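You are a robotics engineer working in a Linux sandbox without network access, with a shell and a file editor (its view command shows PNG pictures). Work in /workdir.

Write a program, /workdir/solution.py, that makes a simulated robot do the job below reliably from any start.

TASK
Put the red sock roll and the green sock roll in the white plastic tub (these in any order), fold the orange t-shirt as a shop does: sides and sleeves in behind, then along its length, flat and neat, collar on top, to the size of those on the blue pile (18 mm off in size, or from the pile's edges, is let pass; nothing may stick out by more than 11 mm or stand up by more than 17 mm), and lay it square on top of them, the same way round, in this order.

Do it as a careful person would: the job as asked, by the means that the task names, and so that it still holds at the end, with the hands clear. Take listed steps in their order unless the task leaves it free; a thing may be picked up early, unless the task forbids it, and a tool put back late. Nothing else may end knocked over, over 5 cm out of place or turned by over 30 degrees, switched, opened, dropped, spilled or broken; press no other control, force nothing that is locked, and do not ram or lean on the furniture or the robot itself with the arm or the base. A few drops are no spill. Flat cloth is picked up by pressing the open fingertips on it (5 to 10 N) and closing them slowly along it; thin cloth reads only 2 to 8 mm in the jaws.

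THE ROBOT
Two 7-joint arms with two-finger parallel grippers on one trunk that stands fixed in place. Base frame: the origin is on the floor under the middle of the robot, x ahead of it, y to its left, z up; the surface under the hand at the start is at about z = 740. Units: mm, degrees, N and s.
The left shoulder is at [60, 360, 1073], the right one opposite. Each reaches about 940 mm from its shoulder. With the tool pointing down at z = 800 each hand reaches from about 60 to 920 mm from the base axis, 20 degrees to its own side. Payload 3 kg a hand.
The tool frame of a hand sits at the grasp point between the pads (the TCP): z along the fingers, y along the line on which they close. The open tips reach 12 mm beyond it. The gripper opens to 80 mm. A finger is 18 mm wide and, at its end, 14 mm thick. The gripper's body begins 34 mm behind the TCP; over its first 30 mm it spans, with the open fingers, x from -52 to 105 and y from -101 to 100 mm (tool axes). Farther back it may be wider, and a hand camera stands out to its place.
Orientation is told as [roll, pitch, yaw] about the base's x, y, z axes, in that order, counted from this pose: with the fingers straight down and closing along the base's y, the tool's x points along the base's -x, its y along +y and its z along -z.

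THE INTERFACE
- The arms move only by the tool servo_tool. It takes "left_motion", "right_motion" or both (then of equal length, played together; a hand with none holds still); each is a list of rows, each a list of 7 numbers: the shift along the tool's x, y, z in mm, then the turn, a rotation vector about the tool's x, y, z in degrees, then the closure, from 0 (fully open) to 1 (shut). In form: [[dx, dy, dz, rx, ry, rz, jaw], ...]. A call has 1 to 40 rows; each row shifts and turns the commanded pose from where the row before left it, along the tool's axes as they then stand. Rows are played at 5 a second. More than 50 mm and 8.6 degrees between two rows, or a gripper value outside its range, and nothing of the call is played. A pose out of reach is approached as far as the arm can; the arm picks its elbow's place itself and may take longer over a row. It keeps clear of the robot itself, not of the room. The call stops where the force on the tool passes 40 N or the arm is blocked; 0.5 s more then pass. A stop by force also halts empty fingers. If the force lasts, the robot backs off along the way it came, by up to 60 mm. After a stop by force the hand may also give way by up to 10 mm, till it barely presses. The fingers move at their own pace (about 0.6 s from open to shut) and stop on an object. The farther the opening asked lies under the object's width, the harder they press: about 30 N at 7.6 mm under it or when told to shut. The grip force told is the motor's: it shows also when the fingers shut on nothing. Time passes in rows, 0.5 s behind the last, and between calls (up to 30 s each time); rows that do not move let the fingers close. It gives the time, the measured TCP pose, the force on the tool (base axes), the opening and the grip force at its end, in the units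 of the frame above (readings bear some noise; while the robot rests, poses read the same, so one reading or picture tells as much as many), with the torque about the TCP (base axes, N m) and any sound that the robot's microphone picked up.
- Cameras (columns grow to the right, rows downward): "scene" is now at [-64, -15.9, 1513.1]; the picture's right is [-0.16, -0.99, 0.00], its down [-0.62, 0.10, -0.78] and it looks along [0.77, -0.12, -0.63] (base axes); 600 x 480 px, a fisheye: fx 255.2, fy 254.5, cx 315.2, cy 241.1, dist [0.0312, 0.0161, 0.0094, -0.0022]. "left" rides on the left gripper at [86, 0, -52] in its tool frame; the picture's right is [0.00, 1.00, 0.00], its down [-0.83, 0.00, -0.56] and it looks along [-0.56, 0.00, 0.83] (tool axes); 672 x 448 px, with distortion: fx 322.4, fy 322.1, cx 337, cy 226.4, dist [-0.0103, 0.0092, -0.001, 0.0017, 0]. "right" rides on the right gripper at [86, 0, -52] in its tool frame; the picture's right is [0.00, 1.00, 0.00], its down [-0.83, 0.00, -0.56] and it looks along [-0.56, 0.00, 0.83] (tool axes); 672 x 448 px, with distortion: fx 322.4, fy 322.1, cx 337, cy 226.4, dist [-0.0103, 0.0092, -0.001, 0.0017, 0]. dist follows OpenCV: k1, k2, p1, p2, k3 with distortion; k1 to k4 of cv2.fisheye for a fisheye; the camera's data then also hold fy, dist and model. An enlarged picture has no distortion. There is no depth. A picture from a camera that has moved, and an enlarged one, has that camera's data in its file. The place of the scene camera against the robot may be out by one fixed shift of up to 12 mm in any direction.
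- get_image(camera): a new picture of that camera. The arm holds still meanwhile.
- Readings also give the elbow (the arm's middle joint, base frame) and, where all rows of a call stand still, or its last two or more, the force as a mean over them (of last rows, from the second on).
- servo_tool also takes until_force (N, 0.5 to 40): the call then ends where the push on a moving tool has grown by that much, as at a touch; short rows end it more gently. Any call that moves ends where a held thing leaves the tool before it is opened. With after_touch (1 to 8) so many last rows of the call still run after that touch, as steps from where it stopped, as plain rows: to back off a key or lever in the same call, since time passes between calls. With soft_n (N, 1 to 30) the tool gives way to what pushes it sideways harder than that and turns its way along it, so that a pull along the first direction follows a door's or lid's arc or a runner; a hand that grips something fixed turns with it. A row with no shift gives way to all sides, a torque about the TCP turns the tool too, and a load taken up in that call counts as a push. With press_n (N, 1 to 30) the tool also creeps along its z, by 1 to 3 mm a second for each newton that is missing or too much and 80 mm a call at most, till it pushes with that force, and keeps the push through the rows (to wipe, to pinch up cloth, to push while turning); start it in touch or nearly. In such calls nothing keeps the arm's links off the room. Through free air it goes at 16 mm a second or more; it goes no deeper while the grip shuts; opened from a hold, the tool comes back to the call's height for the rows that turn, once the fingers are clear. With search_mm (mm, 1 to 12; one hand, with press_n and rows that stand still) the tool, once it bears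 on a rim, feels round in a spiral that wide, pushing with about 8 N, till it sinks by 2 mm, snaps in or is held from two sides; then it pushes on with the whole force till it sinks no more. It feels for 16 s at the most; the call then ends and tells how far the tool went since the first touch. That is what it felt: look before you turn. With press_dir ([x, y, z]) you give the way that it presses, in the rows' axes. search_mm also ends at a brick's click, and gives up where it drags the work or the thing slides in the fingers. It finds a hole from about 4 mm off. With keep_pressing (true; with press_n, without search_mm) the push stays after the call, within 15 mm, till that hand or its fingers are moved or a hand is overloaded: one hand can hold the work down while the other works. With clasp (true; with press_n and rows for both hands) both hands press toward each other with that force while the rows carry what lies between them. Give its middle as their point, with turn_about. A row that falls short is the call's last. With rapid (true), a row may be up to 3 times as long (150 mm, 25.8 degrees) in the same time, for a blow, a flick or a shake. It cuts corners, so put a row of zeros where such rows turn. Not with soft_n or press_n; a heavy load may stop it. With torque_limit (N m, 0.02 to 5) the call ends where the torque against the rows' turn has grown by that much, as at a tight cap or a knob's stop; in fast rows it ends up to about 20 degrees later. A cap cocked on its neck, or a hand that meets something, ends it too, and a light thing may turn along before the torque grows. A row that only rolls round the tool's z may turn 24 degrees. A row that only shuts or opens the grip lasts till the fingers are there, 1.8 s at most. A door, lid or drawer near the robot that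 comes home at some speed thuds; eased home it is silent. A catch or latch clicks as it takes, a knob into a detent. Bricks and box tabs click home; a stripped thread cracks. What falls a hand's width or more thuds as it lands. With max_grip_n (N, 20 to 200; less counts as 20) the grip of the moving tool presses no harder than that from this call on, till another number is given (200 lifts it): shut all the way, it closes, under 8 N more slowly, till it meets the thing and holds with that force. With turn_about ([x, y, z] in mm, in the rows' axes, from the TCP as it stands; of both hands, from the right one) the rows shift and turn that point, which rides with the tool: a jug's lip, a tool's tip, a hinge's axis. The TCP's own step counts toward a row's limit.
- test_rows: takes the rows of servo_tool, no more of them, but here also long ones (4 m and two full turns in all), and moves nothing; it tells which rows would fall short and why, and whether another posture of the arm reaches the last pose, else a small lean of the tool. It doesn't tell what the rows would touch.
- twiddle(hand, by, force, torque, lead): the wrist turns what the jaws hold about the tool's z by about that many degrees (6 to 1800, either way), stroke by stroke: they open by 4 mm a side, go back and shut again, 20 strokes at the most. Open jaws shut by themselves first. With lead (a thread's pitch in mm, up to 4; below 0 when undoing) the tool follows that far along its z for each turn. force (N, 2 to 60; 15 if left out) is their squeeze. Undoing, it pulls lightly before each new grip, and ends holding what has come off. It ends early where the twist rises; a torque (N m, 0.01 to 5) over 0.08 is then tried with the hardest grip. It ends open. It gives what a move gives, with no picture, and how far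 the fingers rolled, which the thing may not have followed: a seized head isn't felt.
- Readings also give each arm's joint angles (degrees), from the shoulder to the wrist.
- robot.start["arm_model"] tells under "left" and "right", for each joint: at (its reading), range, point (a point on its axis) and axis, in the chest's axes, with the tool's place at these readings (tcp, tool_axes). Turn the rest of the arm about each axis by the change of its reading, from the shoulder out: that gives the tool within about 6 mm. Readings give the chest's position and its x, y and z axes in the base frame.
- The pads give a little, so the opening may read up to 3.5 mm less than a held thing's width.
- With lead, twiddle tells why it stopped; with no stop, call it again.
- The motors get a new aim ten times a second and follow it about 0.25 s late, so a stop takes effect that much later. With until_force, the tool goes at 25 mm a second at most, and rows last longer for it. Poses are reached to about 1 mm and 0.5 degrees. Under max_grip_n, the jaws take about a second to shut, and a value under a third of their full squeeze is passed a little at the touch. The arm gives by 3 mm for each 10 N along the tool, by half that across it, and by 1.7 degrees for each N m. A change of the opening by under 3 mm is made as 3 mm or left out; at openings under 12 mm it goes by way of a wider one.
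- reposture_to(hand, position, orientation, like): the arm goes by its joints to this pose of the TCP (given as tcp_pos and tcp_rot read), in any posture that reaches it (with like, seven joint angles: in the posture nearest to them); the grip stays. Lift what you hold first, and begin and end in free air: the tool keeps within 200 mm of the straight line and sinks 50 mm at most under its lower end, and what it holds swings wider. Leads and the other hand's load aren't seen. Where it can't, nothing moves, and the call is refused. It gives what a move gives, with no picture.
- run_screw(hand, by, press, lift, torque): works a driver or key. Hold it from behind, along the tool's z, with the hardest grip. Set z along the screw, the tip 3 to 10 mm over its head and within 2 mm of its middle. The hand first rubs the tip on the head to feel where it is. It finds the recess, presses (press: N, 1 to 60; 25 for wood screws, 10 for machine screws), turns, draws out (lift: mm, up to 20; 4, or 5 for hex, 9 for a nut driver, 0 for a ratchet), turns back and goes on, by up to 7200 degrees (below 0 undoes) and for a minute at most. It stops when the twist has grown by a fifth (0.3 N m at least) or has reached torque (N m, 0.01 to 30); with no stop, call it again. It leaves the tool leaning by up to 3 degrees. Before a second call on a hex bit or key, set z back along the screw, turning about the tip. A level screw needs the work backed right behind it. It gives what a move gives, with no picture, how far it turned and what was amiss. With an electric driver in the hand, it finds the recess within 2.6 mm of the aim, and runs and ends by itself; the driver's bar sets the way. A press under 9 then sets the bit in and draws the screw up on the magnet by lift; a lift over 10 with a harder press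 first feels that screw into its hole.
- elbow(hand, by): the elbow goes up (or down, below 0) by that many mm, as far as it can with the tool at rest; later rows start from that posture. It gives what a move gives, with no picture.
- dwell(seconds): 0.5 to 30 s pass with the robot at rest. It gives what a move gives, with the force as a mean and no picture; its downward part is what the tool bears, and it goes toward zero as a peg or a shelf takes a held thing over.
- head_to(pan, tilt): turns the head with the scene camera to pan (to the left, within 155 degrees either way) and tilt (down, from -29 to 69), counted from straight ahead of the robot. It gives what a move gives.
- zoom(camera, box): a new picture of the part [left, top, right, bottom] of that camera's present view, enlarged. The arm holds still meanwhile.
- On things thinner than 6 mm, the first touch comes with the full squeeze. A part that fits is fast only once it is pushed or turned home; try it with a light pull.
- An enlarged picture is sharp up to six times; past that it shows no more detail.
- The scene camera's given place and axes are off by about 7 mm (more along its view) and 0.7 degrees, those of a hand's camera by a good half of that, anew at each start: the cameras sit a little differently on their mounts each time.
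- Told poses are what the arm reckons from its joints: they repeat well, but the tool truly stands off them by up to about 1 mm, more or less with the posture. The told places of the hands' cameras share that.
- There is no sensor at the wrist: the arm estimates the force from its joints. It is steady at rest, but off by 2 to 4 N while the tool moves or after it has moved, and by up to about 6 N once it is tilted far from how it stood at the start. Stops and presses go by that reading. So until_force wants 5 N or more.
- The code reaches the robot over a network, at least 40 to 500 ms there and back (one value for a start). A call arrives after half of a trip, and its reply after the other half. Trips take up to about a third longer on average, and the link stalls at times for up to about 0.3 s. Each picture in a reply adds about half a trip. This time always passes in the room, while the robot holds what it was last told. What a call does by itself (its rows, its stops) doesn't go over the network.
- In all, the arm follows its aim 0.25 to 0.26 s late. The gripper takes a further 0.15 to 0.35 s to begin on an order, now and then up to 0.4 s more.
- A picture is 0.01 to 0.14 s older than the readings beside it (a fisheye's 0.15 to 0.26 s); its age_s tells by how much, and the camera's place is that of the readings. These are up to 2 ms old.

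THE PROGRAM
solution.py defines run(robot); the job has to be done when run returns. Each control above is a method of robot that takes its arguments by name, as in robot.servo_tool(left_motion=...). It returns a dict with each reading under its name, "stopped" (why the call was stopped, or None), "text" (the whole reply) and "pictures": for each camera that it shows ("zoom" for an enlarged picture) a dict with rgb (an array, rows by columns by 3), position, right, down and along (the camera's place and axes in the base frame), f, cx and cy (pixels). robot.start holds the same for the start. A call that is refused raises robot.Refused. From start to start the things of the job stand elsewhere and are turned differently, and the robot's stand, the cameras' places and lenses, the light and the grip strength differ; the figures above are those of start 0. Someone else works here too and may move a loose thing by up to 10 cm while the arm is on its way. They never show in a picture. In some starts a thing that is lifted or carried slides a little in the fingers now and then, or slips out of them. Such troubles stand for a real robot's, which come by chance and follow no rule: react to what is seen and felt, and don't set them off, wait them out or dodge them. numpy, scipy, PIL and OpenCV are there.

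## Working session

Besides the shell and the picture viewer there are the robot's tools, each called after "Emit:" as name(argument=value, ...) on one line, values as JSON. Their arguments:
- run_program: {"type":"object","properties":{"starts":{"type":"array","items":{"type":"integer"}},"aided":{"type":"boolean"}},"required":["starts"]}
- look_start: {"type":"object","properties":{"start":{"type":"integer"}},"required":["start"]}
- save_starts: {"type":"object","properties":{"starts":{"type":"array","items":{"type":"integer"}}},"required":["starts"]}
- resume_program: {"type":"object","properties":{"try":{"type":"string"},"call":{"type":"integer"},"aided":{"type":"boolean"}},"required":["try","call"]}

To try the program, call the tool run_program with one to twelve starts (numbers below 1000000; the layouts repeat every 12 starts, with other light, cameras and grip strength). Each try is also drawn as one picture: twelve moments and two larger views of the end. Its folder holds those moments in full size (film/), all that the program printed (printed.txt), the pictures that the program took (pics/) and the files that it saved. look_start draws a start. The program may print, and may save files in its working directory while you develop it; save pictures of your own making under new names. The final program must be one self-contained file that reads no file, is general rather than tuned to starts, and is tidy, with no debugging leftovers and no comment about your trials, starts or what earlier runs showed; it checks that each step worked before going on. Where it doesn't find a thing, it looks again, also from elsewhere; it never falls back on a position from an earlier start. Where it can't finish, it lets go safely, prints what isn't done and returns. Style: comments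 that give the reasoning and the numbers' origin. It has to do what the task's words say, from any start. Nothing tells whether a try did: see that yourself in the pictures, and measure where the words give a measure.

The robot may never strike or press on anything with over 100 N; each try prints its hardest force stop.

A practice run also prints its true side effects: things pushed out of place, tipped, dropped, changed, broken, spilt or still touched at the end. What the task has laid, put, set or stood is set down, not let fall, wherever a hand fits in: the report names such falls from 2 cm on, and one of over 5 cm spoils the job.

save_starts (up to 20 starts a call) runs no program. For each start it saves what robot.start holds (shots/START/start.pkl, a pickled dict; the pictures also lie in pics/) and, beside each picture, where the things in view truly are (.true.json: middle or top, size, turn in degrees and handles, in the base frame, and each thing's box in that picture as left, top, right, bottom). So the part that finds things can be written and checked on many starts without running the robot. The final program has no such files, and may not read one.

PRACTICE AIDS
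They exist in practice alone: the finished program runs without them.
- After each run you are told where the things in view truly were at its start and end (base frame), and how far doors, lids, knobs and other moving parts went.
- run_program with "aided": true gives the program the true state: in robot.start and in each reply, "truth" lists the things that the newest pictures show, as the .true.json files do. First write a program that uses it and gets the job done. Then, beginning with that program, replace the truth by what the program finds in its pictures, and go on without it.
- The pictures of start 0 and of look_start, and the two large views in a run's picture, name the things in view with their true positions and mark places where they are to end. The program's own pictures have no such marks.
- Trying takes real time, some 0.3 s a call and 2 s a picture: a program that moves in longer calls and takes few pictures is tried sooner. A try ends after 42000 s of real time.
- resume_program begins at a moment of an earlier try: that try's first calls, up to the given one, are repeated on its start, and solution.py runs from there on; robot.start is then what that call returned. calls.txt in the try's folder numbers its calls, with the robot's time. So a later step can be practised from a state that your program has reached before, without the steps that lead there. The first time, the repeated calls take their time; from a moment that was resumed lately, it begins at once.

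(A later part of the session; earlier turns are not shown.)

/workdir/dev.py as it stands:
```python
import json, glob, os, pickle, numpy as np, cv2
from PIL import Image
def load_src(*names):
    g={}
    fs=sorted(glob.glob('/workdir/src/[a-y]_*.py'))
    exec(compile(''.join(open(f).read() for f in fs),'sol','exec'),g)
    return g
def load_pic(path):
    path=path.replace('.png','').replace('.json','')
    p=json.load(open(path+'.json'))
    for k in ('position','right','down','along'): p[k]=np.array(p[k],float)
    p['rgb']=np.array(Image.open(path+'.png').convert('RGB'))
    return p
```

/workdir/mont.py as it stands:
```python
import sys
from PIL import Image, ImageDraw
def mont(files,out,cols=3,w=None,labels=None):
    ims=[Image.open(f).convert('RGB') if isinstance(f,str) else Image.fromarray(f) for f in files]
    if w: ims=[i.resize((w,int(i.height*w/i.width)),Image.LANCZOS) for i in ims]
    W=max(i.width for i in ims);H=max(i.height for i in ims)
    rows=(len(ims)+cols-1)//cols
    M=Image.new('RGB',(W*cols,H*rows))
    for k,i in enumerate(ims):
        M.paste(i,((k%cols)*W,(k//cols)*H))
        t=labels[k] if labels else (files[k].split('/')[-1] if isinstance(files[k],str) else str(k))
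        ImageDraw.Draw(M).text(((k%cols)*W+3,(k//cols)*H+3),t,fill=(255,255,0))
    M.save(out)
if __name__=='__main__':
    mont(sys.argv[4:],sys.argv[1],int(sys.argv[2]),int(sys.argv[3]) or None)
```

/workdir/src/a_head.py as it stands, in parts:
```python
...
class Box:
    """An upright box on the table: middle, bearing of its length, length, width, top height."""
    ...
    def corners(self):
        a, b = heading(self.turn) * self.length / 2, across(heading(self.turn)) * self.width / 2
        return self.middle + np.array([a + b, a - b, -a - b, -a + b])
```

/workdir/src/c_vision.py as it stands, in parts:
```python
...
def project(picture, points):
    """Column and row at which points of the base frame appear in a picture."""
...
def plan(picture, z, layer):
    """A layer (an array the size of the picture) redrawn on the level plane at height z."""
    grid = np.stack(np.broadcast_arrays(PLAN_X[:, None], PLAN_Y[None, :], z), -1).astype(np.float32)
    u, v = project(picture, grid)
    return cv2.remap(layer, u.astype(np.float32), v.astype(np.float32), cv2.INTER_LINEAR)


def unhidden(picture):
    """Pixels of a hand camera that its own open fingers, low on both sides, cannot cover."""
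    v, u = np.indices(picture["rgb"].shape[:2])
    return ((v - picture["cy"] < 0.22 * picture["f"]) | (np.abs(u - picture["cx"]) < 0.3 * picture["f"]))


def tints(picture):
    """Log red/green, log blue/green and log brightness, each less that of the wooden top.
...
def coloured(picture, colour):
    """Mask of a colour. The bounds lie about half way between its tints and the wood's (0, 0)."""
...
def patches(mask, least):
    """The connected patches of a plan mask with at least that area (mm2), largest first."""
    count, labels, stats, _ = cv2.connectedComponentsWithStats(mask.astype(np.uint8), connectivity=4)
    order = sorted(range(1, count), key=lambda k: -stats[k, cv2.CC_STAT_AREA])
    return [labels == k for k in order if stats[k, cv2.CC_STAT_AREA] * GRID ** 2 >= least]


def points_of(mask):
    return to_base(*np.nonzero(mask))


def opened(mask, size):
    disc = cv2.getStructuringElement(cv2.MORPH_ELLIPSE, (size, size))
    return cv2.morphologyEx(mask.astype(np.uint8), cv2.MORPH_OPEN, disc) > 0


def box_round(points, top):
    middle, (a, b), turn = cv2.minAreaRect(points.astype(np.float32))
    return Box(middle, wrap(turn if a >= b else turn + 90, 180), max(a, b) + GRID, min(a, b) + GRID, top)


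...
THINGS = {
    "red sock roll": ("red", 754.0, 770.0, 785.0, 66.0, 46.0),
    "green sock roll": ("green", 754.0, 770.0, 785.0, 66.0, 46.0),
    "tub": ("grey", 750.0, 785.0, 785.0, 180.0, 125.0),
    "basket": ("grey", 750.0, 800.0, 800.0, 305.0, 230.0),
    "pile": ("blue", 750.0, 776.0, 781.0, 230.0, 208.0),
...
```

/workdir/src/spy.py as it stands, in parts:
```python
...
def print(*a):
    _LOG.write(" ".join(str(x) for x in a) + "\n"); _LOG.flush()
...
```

View /workdir/runs/007_start7/film.png

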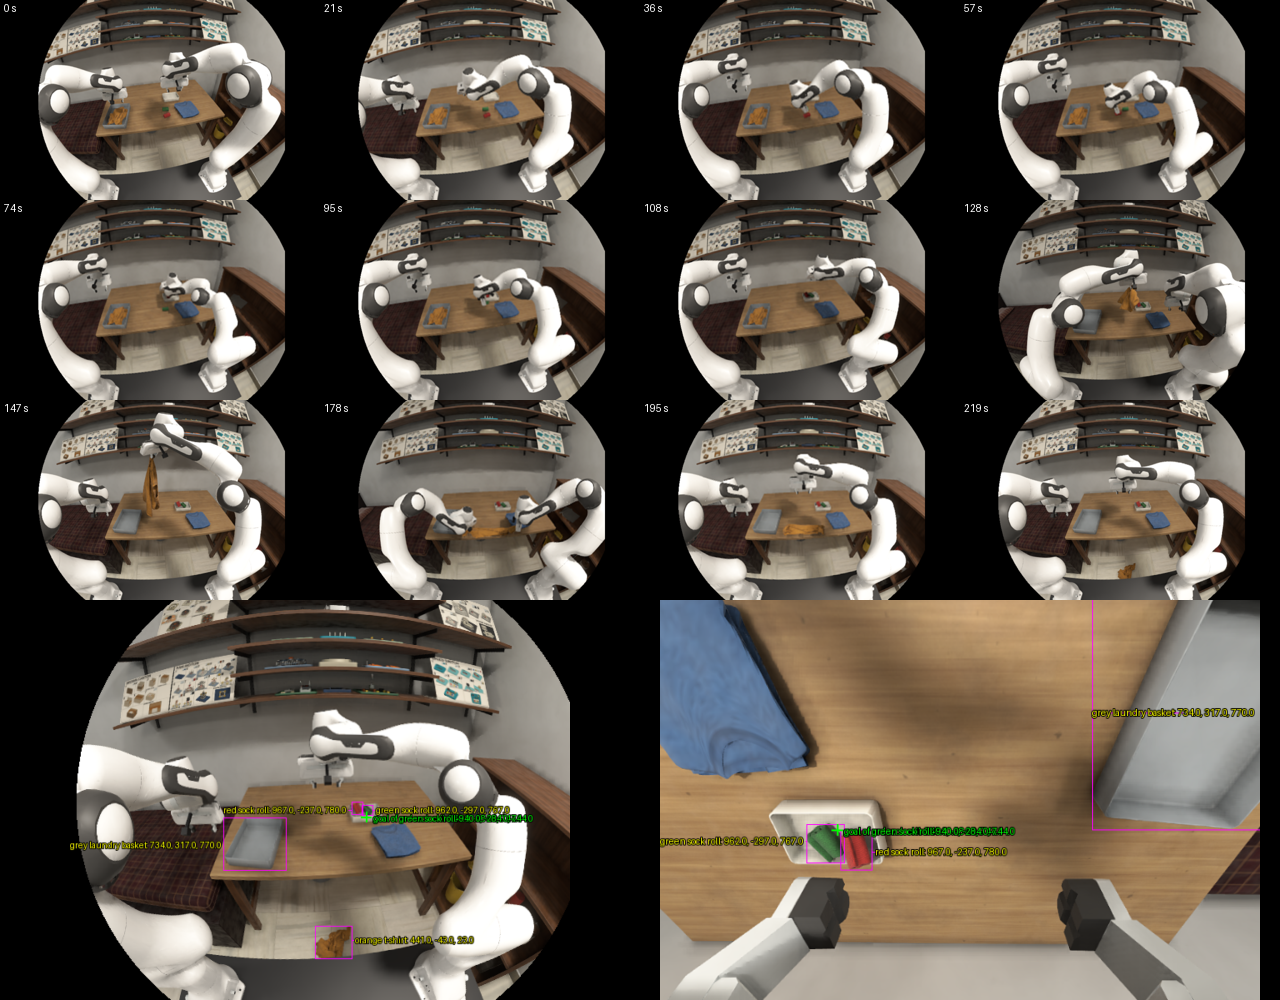

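```bash
cd /workdir && ls runs/007_start{1,2,4,7}/pics/*scene.png && cat > t_hang.py <<'E'
from dev import *
from mont import mont
g=load_src(); globals().update({k:v for k,v in g.items() if not k.startswith('__')})
fs=[f for f in sorted(glob.glob('runs/007_start[1247]/pics/*scene.png')) if '000_' not in f]
ims=[]
for f in fs[:12]:
    p=load_pic(f); m=coloured(p,'orange')>0
    im=p['rgb'].copy(); im2=im.copy(); im2[m]=(0,255,0)
    ims.append(np.hstack([im[80:360,200:420],im2[80:360,200:420]]))
mont(ims,'view/a.png',4,440)
E
python3 t_hang.py
```

```text
runs/007_start1/pics/000_scene.png
runs/007_start1/pics/070_scene.png
runs/007_start1/pics/078_scene.png
runs/007_start1/pics/079_scene.png
runs/007_start2/pics/000_scene.png
runs/007_start2/pics/071_scene.png
runs/007_start2/pics/079_scene.png
runs/007_start2/pics/087_scene.png
runs/007_start2/pics/091_scene.png
runs/007_start4/pics/000_scene.png
runs/007_start4/pics/070_scene.png
runs/007_start4/pics/078_scene.png
runs/007_start4/pics/079_scene.png
runs/007_start7/pics/000_scene.png
runs/007_start7/pics/083_scene.png
runs/007_start7/pics/091_scene.png
runs/007_start7/pics/098_scene.png
runs/007_start7/pics/105_scene.png
runs/007_start7/pics/115_scene.png
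```

View /workdir/view/a.png

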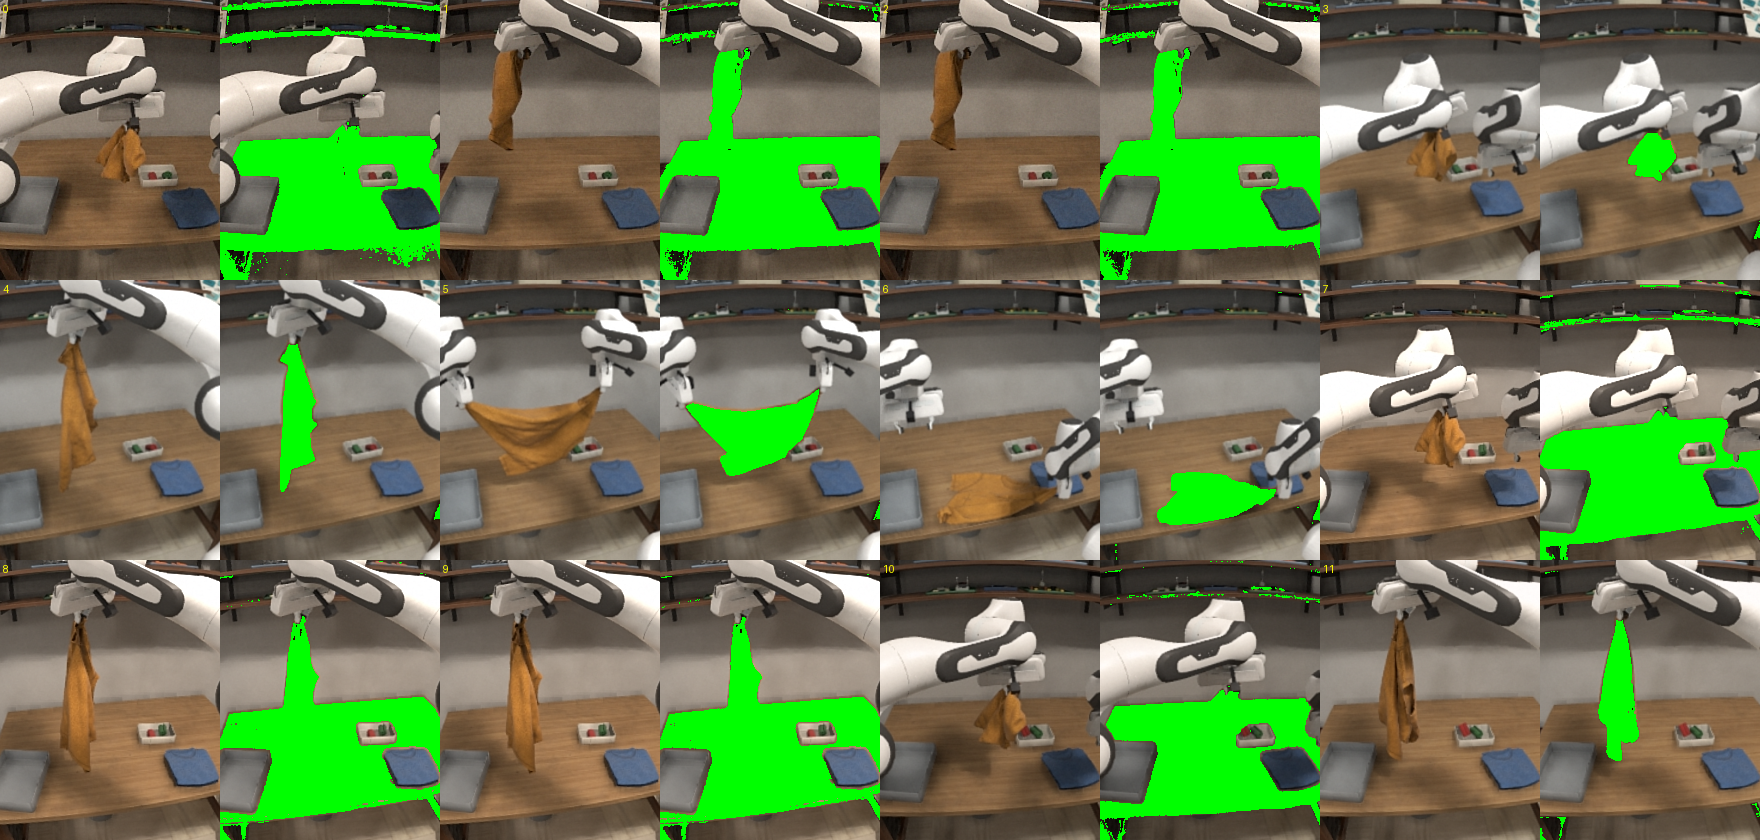

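```bash
cd /workdir && ls runs/007_start2/pics/*.png | tail -9 && python3 mont.py view/a.png 2 900 $(ls runs/007_start2/pics/*.png | grep -v scene | tail -3) runs/007_start2/pics/087_scene.png
```

```text
runs/007_start2/pics/063_right.png
runs/007_start2/pics/068_left.png
runs/007_start2/pics/071_scene.png
runs/007_start2/pics/074_right.png
runs/007_start2/pics/079_scene.png
runs/007_start2/pics/081_left.png
runs/007_start2/pics/087_scene.png
runs/007_start2/pics/089_left.png
runs/007_start2/pics/091_scene.png
```

View /workdir/view/a.png

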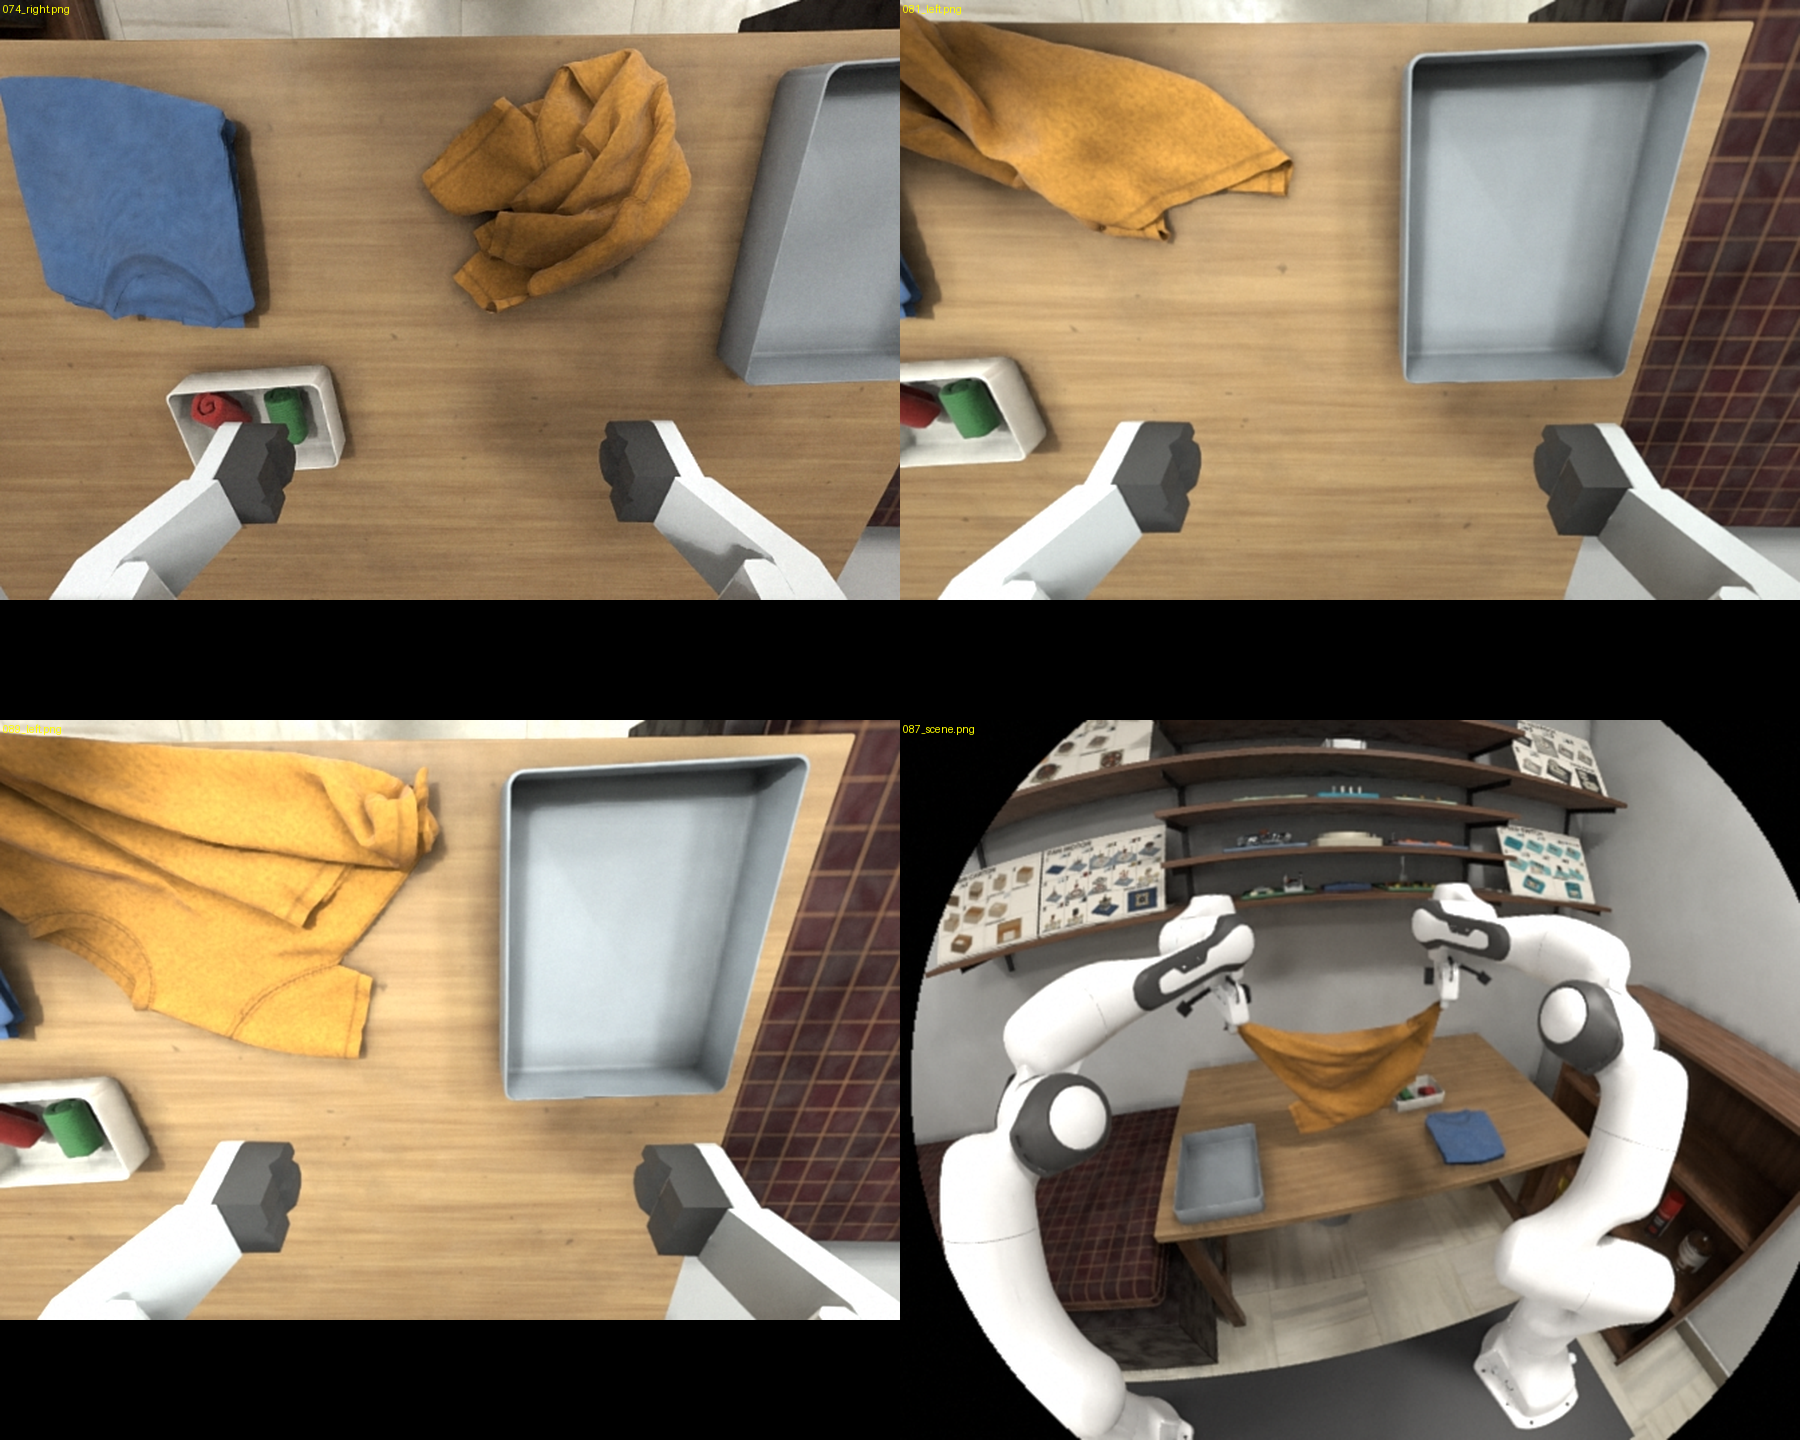

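```bash
cd /workdir && cat > planview.py <<'E'
from dev import *
import sys
g=load_src(); project=g['project']
def planview(p,x0=480,x1=1000,y0=-500,y1=200,z=743,res=0.6,marks=()):
    xs=np.arange(x1,x0,-res); ys=np.arange(y1,y0,-res)
    G=np.stack(np.broadcast_arrays(xs[:,None],ys[None,:],z),-1)
    u,v=project(p,G); im=cv2.remap(p['rgb'],u.astype(np.float32),v.astype(np.float32),cv2.INTER_CUBIC)
    for x in range(int(np.ceil(x0/50)*50),int(x1),50):
        r=int((x1-x)/res); cv2.line(im,(0,r),(12,r),(255,255,255),1); cv2.putText(im,str(x),(14,r+4),0,0.4,(255,255,255),1)
        for y in range(int(np.ceil(y0/50)*50),int(y1),50): cv2.circle(im,(int((y1-y)/res),r),1,(255,255,255),-1)
    for y in range(int(np.ceil(y0/50)*50),int(y1),50):
        c=int((y1-y)/res); cv2.line(im,(c,0),(c,12),(255,255,255),1); cv2.putText(im,str(y),(c-12,24),0,0.4,(255,255,255),1)
    for k,m in enumerate(marks):
        c=(int((y1-m[1])/res),int((x1-m[0])/res)); cv2.circle(im,c,4,(0,0,255),1); cv2.putText(im,'ABCDN'[k%5],(c[0]+5,c[1]),0,0.5,(0,0,255),1)
    return im
E
python3 - <<'E'
from planview import *
p=load_pic('runs/007_start2/pics/089_left')
Image.fromarray(planview(p,marks=[[557, 14, 753], [660, -111, 745], [517, -446, 862], [839, -86, 742], [731, -348, 742]],res=0.5)).save('view/a.png')
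E
```

```text
(no output)
```

View /workdir/view/a.png

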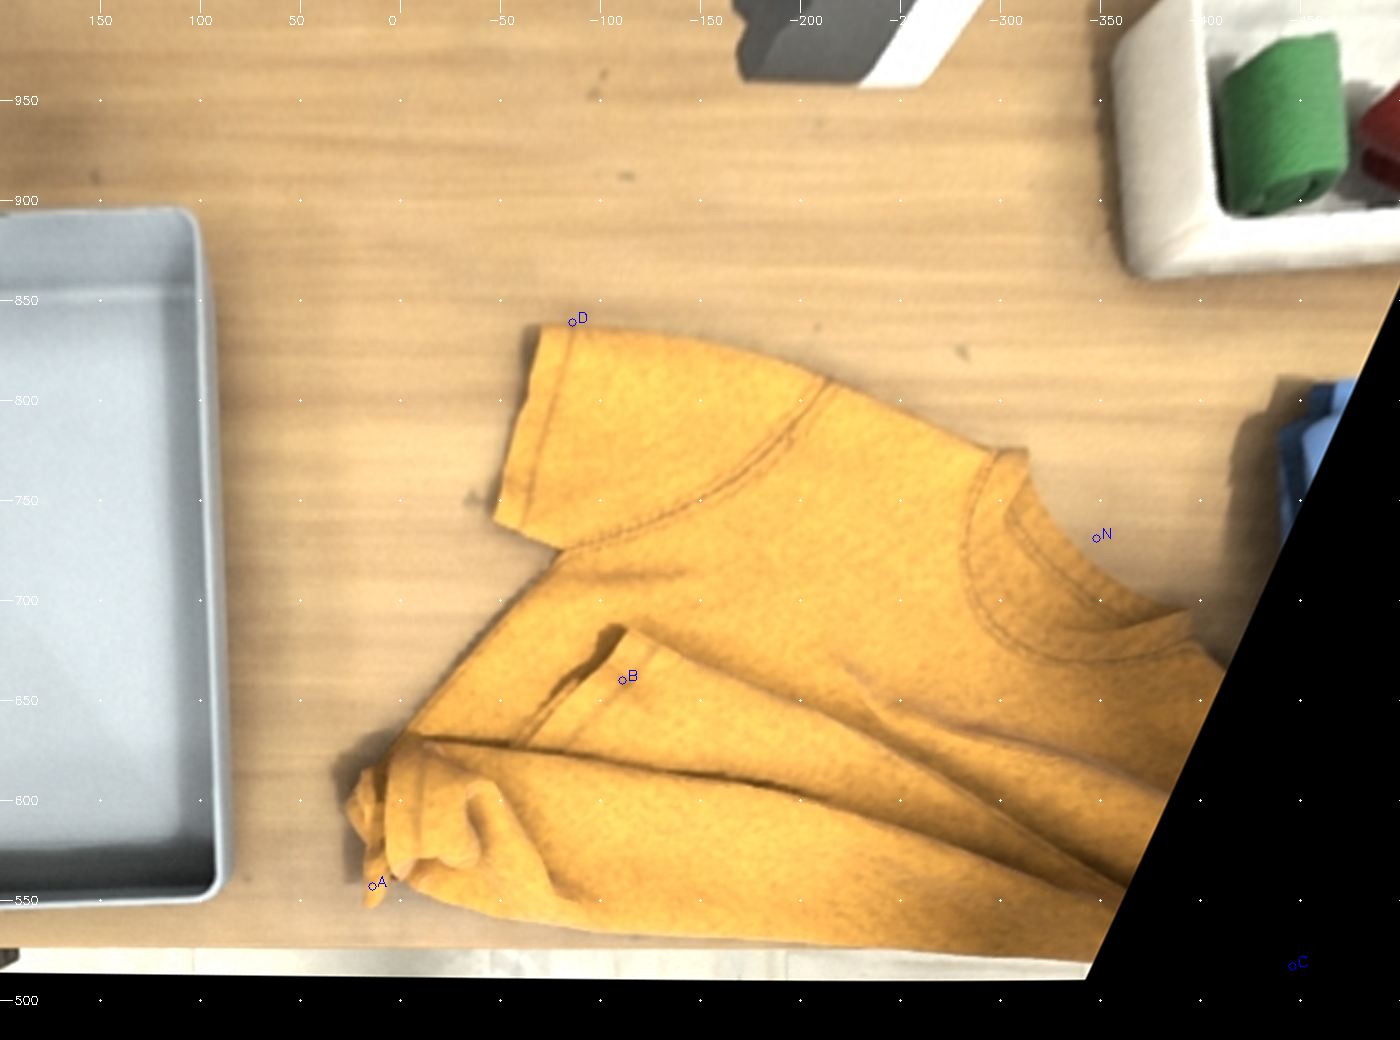

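```bash
cd /workdir
python3 - <<'E'
from dev import *
g=load_src(); globals().update({k:v for k,v in g.items() if not k.startswith('__')})
T=json.load(open('shots/0/pics/000_scene.true.json'))
for t in T['things']: print(t)
for i in range(12):
    T=[]
    for c in ('scene','left','right'): T+=json.load(open(f'shots/{i}/pics/000_{c}.true.json'))['things']
    b=[t for t in T if 'basket' in t['name']]; p=sorted([t for t in T if 'blue' in t['name']],key=lambda t:-t['centre'][2])
    if not b or not p: print(i,'?'); continue
    B=Box(b[0]['centre'][:2],b[0]['yaw']+90,305,230,800); P=Box(p[0]['centre'][:2],p[0]['yaw']+90,244,215,781)
    print(i,np.round(B.middle),round(B.turn),np.round(P.middle),round(P.turn),'gap',np.round([P.corners()[:,1].max(),B.corners()[:,1].min(),B.corners()[:,1].min()-P.corners()[:,1].max()]))
E
```

```text
{'name': 'red sock roll', 'centre': [627.0, -194.0, 762.0], 'size': [64.0, 53.0, 45.0], 'yaw': -79.0, 'tilt': 0, 'foot_top_z': [740.0, 785.0], 'box': [325, 269, 343, 283]}
{'name': 'tub', 'top': [941.0, -318.0, 744.0], 'size': [174.0, 119.0], 'yaw': -84.0}
{'name': 'green sock roll', 'centre': [760.0, -197.0, 762.0], 'size': [64.0, 53.0, 45.0], 'yaw': -99.0, 'tilt': 0, 'foot_top_z': [740.0, 785.0], 'box': [320, 250, 336, 259]}
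{'name': 'orange t-shirt', 'centre': [735.0, 362.0, 769.0], 'corners': [[647.0, 482.0, 748.0], [609.0, 359.0, 761.0], [800.0, 261.0, 756.0], [847.0, 357.0, 759.0]], 'top_z': 828.0, 'own_corners': [[723.0, 277.0, 746.0], [768.0, 355.0, 758.0], [633.0, 356.0, 745.0], [806.0, 336.0, 745.0]], 'lies_open': 0.19, 'neck': [659.0, 440.0, 747.0], 'box': [173, 249, 225, 293]}
{'name': 'folded blue t-shirt', 'centre': [698.0, -389.0, 771.0], 'size': [215.0, 244.0, 21.0], 'yaw': -75.0, 'tilt': 0, 'foot_top_z': [761.0, 781.0], 'box': [343, 239, 405, 281]}
{'name': 'grey laundry basket', 'centre': [733.0, 370.0, 770.0], 'size': [230.0, 305.0, 60.0], 'yaw': -99.0, 'tilt': 0, 'foot_top_z': [740.0, 800.0], 'box': [161, 245, 235, 303]}
{'name': 'folded blue t-shirt', 'centre': [705.0, -393.0, 750.0], 'size': [215.0, 244.0, 21.0], 'yaw': -77.0, 'tilt': 0, 'foot_top_z': [740.0, 761.0], 'box': [344, 253, 404, 282]}
0 [733. 370.] -9 [ 698. -389.] 15 gap [-254.  233.  486.]
1 [739. 326.] -4 [ 685. -374.] 7 gap [-252.  201.  453.]
2 [708. 198.] 2 [ 683. -526.] -7 gap [-404.   78.  482.]
3 [708. 292.] 0 [ 693. -427.] 1 gap [-317.  177.  494.]
4 [721. 269.] -11 [ 678. -482.] -5 gap [-364.  127.  491.]
5 [734. 263.] -8 [ 683. -414.] 3 gap [-300.  128.  428.]
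6 [713. 466.] -3 [ 699. -215.] 1 gap [-105.  343.  449.]
7 [734. 317.] -6 [ 698. -394.] 8 gap [-271.  187.  457.]
8 [735. 398.] 3 [ 699. -315.] 1 gap [-205.  275.  481.]
9 [720. 309.] 5 [ 698. -431.] 2 gap [-319.  181.  500.]
10 ?
11 [720. 227.] -4 [ 681. -510.] 1 gap [-400.  102.  502.]
```

```bash
cd /workdir && python3 - <<'E'
from planview import *
from mont import mont
ims=[]
for s in (1,2,4,5,7,10):
    fs=sorted(glob.glob(f'runs/007_start{s}/pics/*left.png'))
    p=load_pic(fs[4]); ims.append(planview(p,480,1000,0,750,740,1.3))
mont(ims,'view/a.png',3)
E
```

```text
(no output)
```

View /workdir/view/a.png

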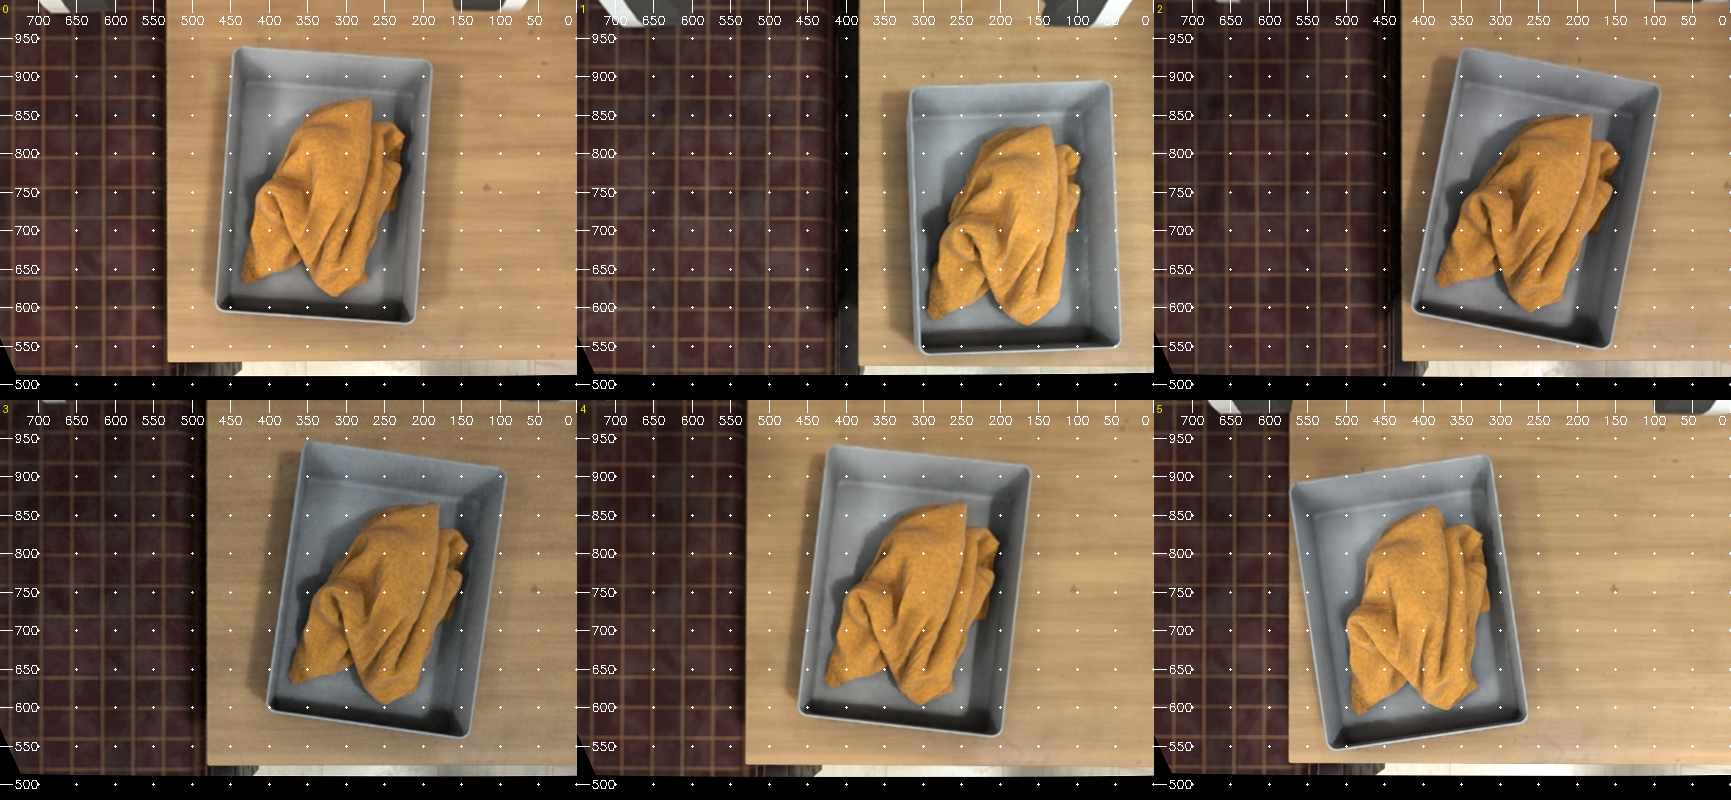

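```bash
cd /workdir && cat > t_wood.py <<'E'
from dev import *
g=load_src(); globals().update({k:v for k,v in g.items() if not k.startswith('__')})
np.set_printoptions(precision=2,suppress=True,linewidth=220)
G=np.stack(np.broadcast_arrays(np.arange(560,1100,8.)[:,None],np.arange(-450,350,8.)[None,:],740.),-1).reshape(-1,3)
for s in (1,2,4,5,7,10):
  for cam in ('left','right','scene'):
    o=[]
    for f in sorted(glob.glob(f'runs/007_start{s}/pics/*{cam}.png'))[::2][:8]:
        p=load_pic(f); u,v=project(p,G); H,W=p['rgb'].shape[:2]; ok=(u>0)&(u<W-1)&(v>0)&(v<H-1)
        logs = np.log(cv2.GaussianBlur(p["rgb"], (0, 0), 0.7).astype(np.float32) + 3)[v[ok].astype(int),u[ok].astype(int)]
        t=np.c_[logs[:,0]-logs[:,1],logs[:,2]-logs[:,1],logs[:,1]]
        w=np.median(t,0); n=np.abs(t-w)[:,:2].max(1)<0.08; w=np.median(t[n],0); o.append('%.2f,%.2f,%.1f'%tuple(w))
    print(s,cam,' | '.join(o))
for f in sorted(glob.glob('runs/007_start5/pics/*left.png'))[4:6]:
    picture=load_pic(f); name='basket'
    colour, low, high, top, length, width = THINGS[name]
    t=tints(picture); u,v=project(picture,np.array([[860,263,742.],[600,300,742],[734,150,790]])); print(t[v.astype(int),u.astype(int)])
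E
python3 t_wood.py
```

```text
1 left 0.25,-0.36,4.9 | 0.24,-0.35,4.8 | 0.24,-0.35,5.0
1 right 0.24,-0.37,4.9 | 0.24,-0.36,4.7 | 0.23,-0.36,4.9 | 0.23,-0.36,4.9 | 0.21,-0.33,5.0 | 0.23,-0.36,4.9 | 0.21,-0.33,5.0 | 0.24,-0.36,4.8
1 scene 0.29,-0.40,4.5 | 0.29,-0.40,4.5
2 left 0.19,-0.33,5.1 | 0.19,-0.32,5.0 | 0.19,-0.33,5.0 | 0.18,-0.32,5.1
2 right 0.22,-0.34,4.8 | 0.22,-0.33,4.8 | 0.22,-0.33,4.8 | 0.22,-0.33,4.8 | 0.21,-0.31,4.8 | 0.22,-0.33,4.8 | 0.21,-0.31,4.8 | 0.22,-0.33,4.8
2 scene 0.23,-0.34,4.7 | 0.23,-0.34,4.7 | 0.23,-0.34,4.7
4 left 0.24,-0.33,4.9 | 0.23,-0.32,5.0 | 0.24,-0.32,4.9
4 right 0.22,-0.33,4.7 | 0.21,-0.32,4.6 | 0.21,-0.32,4.7 | 0.21,-0.33,4.7 | 0.20,-0.30,4.7 | 0.21,-0.33,4.6 | 0.20,-0.30,4.8 | 0.22,-0.33,4.5
4 scene 0.29,-0.38,4.7 | 0.29,-0.38,4.7
5 left 0.20,-0.32,4.7 | 0.19,-0.31,4.8 | 0.19,-0.31,4.8 | 0.19,-0.31,4.8 | 0.19,-0.31,4.7 | 0.17,-0.28,4.8
5 right 0.17,-0.31,4.8 | 0.16,-0.30,4.7 | 0.16,-0.30,4.7 | 0.16,-0.30,4.8 | 0.16,-0.31,4.8
5 scene 0.22,-0.35,4.5
7 left 0.21,-0.35,5.0 | 0.21,-0.34,5.2 | 0.21,-0.35,5.0 | 0.21,-0.35,5.0
7 right 0.23,-0.36,5.0 | 0.23,-0.36,4.8 | 0.23,-0.36,4.9 | 0.23,-0.36,5.0 | 0.21,-0.33,5.0 | 0.23,-0.34,4.8 | 0.21,-0.33,5.1 | 0.23,-0.34,4.9
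7 scene 0.27,-0.37,4.7 | 0.27,-0.37,4.6 | 0.27,-0.38,4.5
10 left 0.19,-0.32,5.0 | 0.19,-0.31,5.0 | 0.19,-0.31,5.1
10 right -0.01,-0.02,4.5 | 0.19,-0.31,4.9 | 0.19,-0.30,5.0 | 0.19,-0.30,5.0 | 0.18,-0.27,5.0 | 0.19,-0.31,4.9 | 0.18,-0.27,5.1 | 0.19,-0.31,4.9
10 scene 0.24,-0.34,4.7
[[-0.23  0.34 -0.11]
 [-0.19  0.26 -0.92]
 [-0.19  0.28 -0.23]]
[[-0.25  0.33 -0.2 ]
 [-0.19  0.24 -0.89]
 [-0.19  0.29 -0.27]]
```

```bash
cd /workdir && cat > t_tub.py <<'E'
from dev import *
from mont import mont
g=load_src(); globals().update({k:v for k,v in g.items() if not k.startswith('__')})
fs=sorted(glob.glob('runs/007_start5/pics/*left.png'))[4:8]
ims=[]
for f in fs:
    picture=load_pic(f); name='basket'
    colour, low, high, top, length, width = THINGS[name]
    mask, clear = coloured(picture, colour), unhidden(picture).astype(np.float32)
    mask = np.maximum(mask, cv2.dilate(coloured(picture, 'orange'), np.ones((5, 5))))
    shared = (plan(picture, low, mask * clear) > 0.5) & (plan(picture, high, mask * clear) > 0.5)
    unseen = cv2.dilate((plan(picture, high, clear) < 0.5).astype(np.uint8), np.ones((5, 5))) > 0
    for patch in patches(opened(shared, 3), 0.45 * length * width):
        box = box_round(points_of(patch), top); print(f,box.middle,box.length,box.width,(patch&unseen).any())
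    im=plan(picture,high,picture['rgb']); im[shared]=im[shared]//2+np.array([0,100,0],np.uint8); im[unseen]//=2
    ims.append(im)
mont(ims,'view/a.png',2,800)
E
python3 t_tub.py
```

```text
runs/007_start5/pics/018_left.png [732.31005859 262.16998291] 314.1825866699219 238.2393341064453 True
runs/007_start5/pics/020_left.png [732.07012939 261.75860596] 314.9450378417969 238.40347290039062 True
runs/007_start5/pics/022_left.png [732.61871338 262.03125   ] 315.1573791503906 238.70652770996094 True
runs/007_start5/pics/022_left.png [485.5  320.25] 759.0 88.5 True
runs/007_start5/pics/024_left.png [732.51025391 264.35012817] 313.94140625 238.14036560058594 True
```

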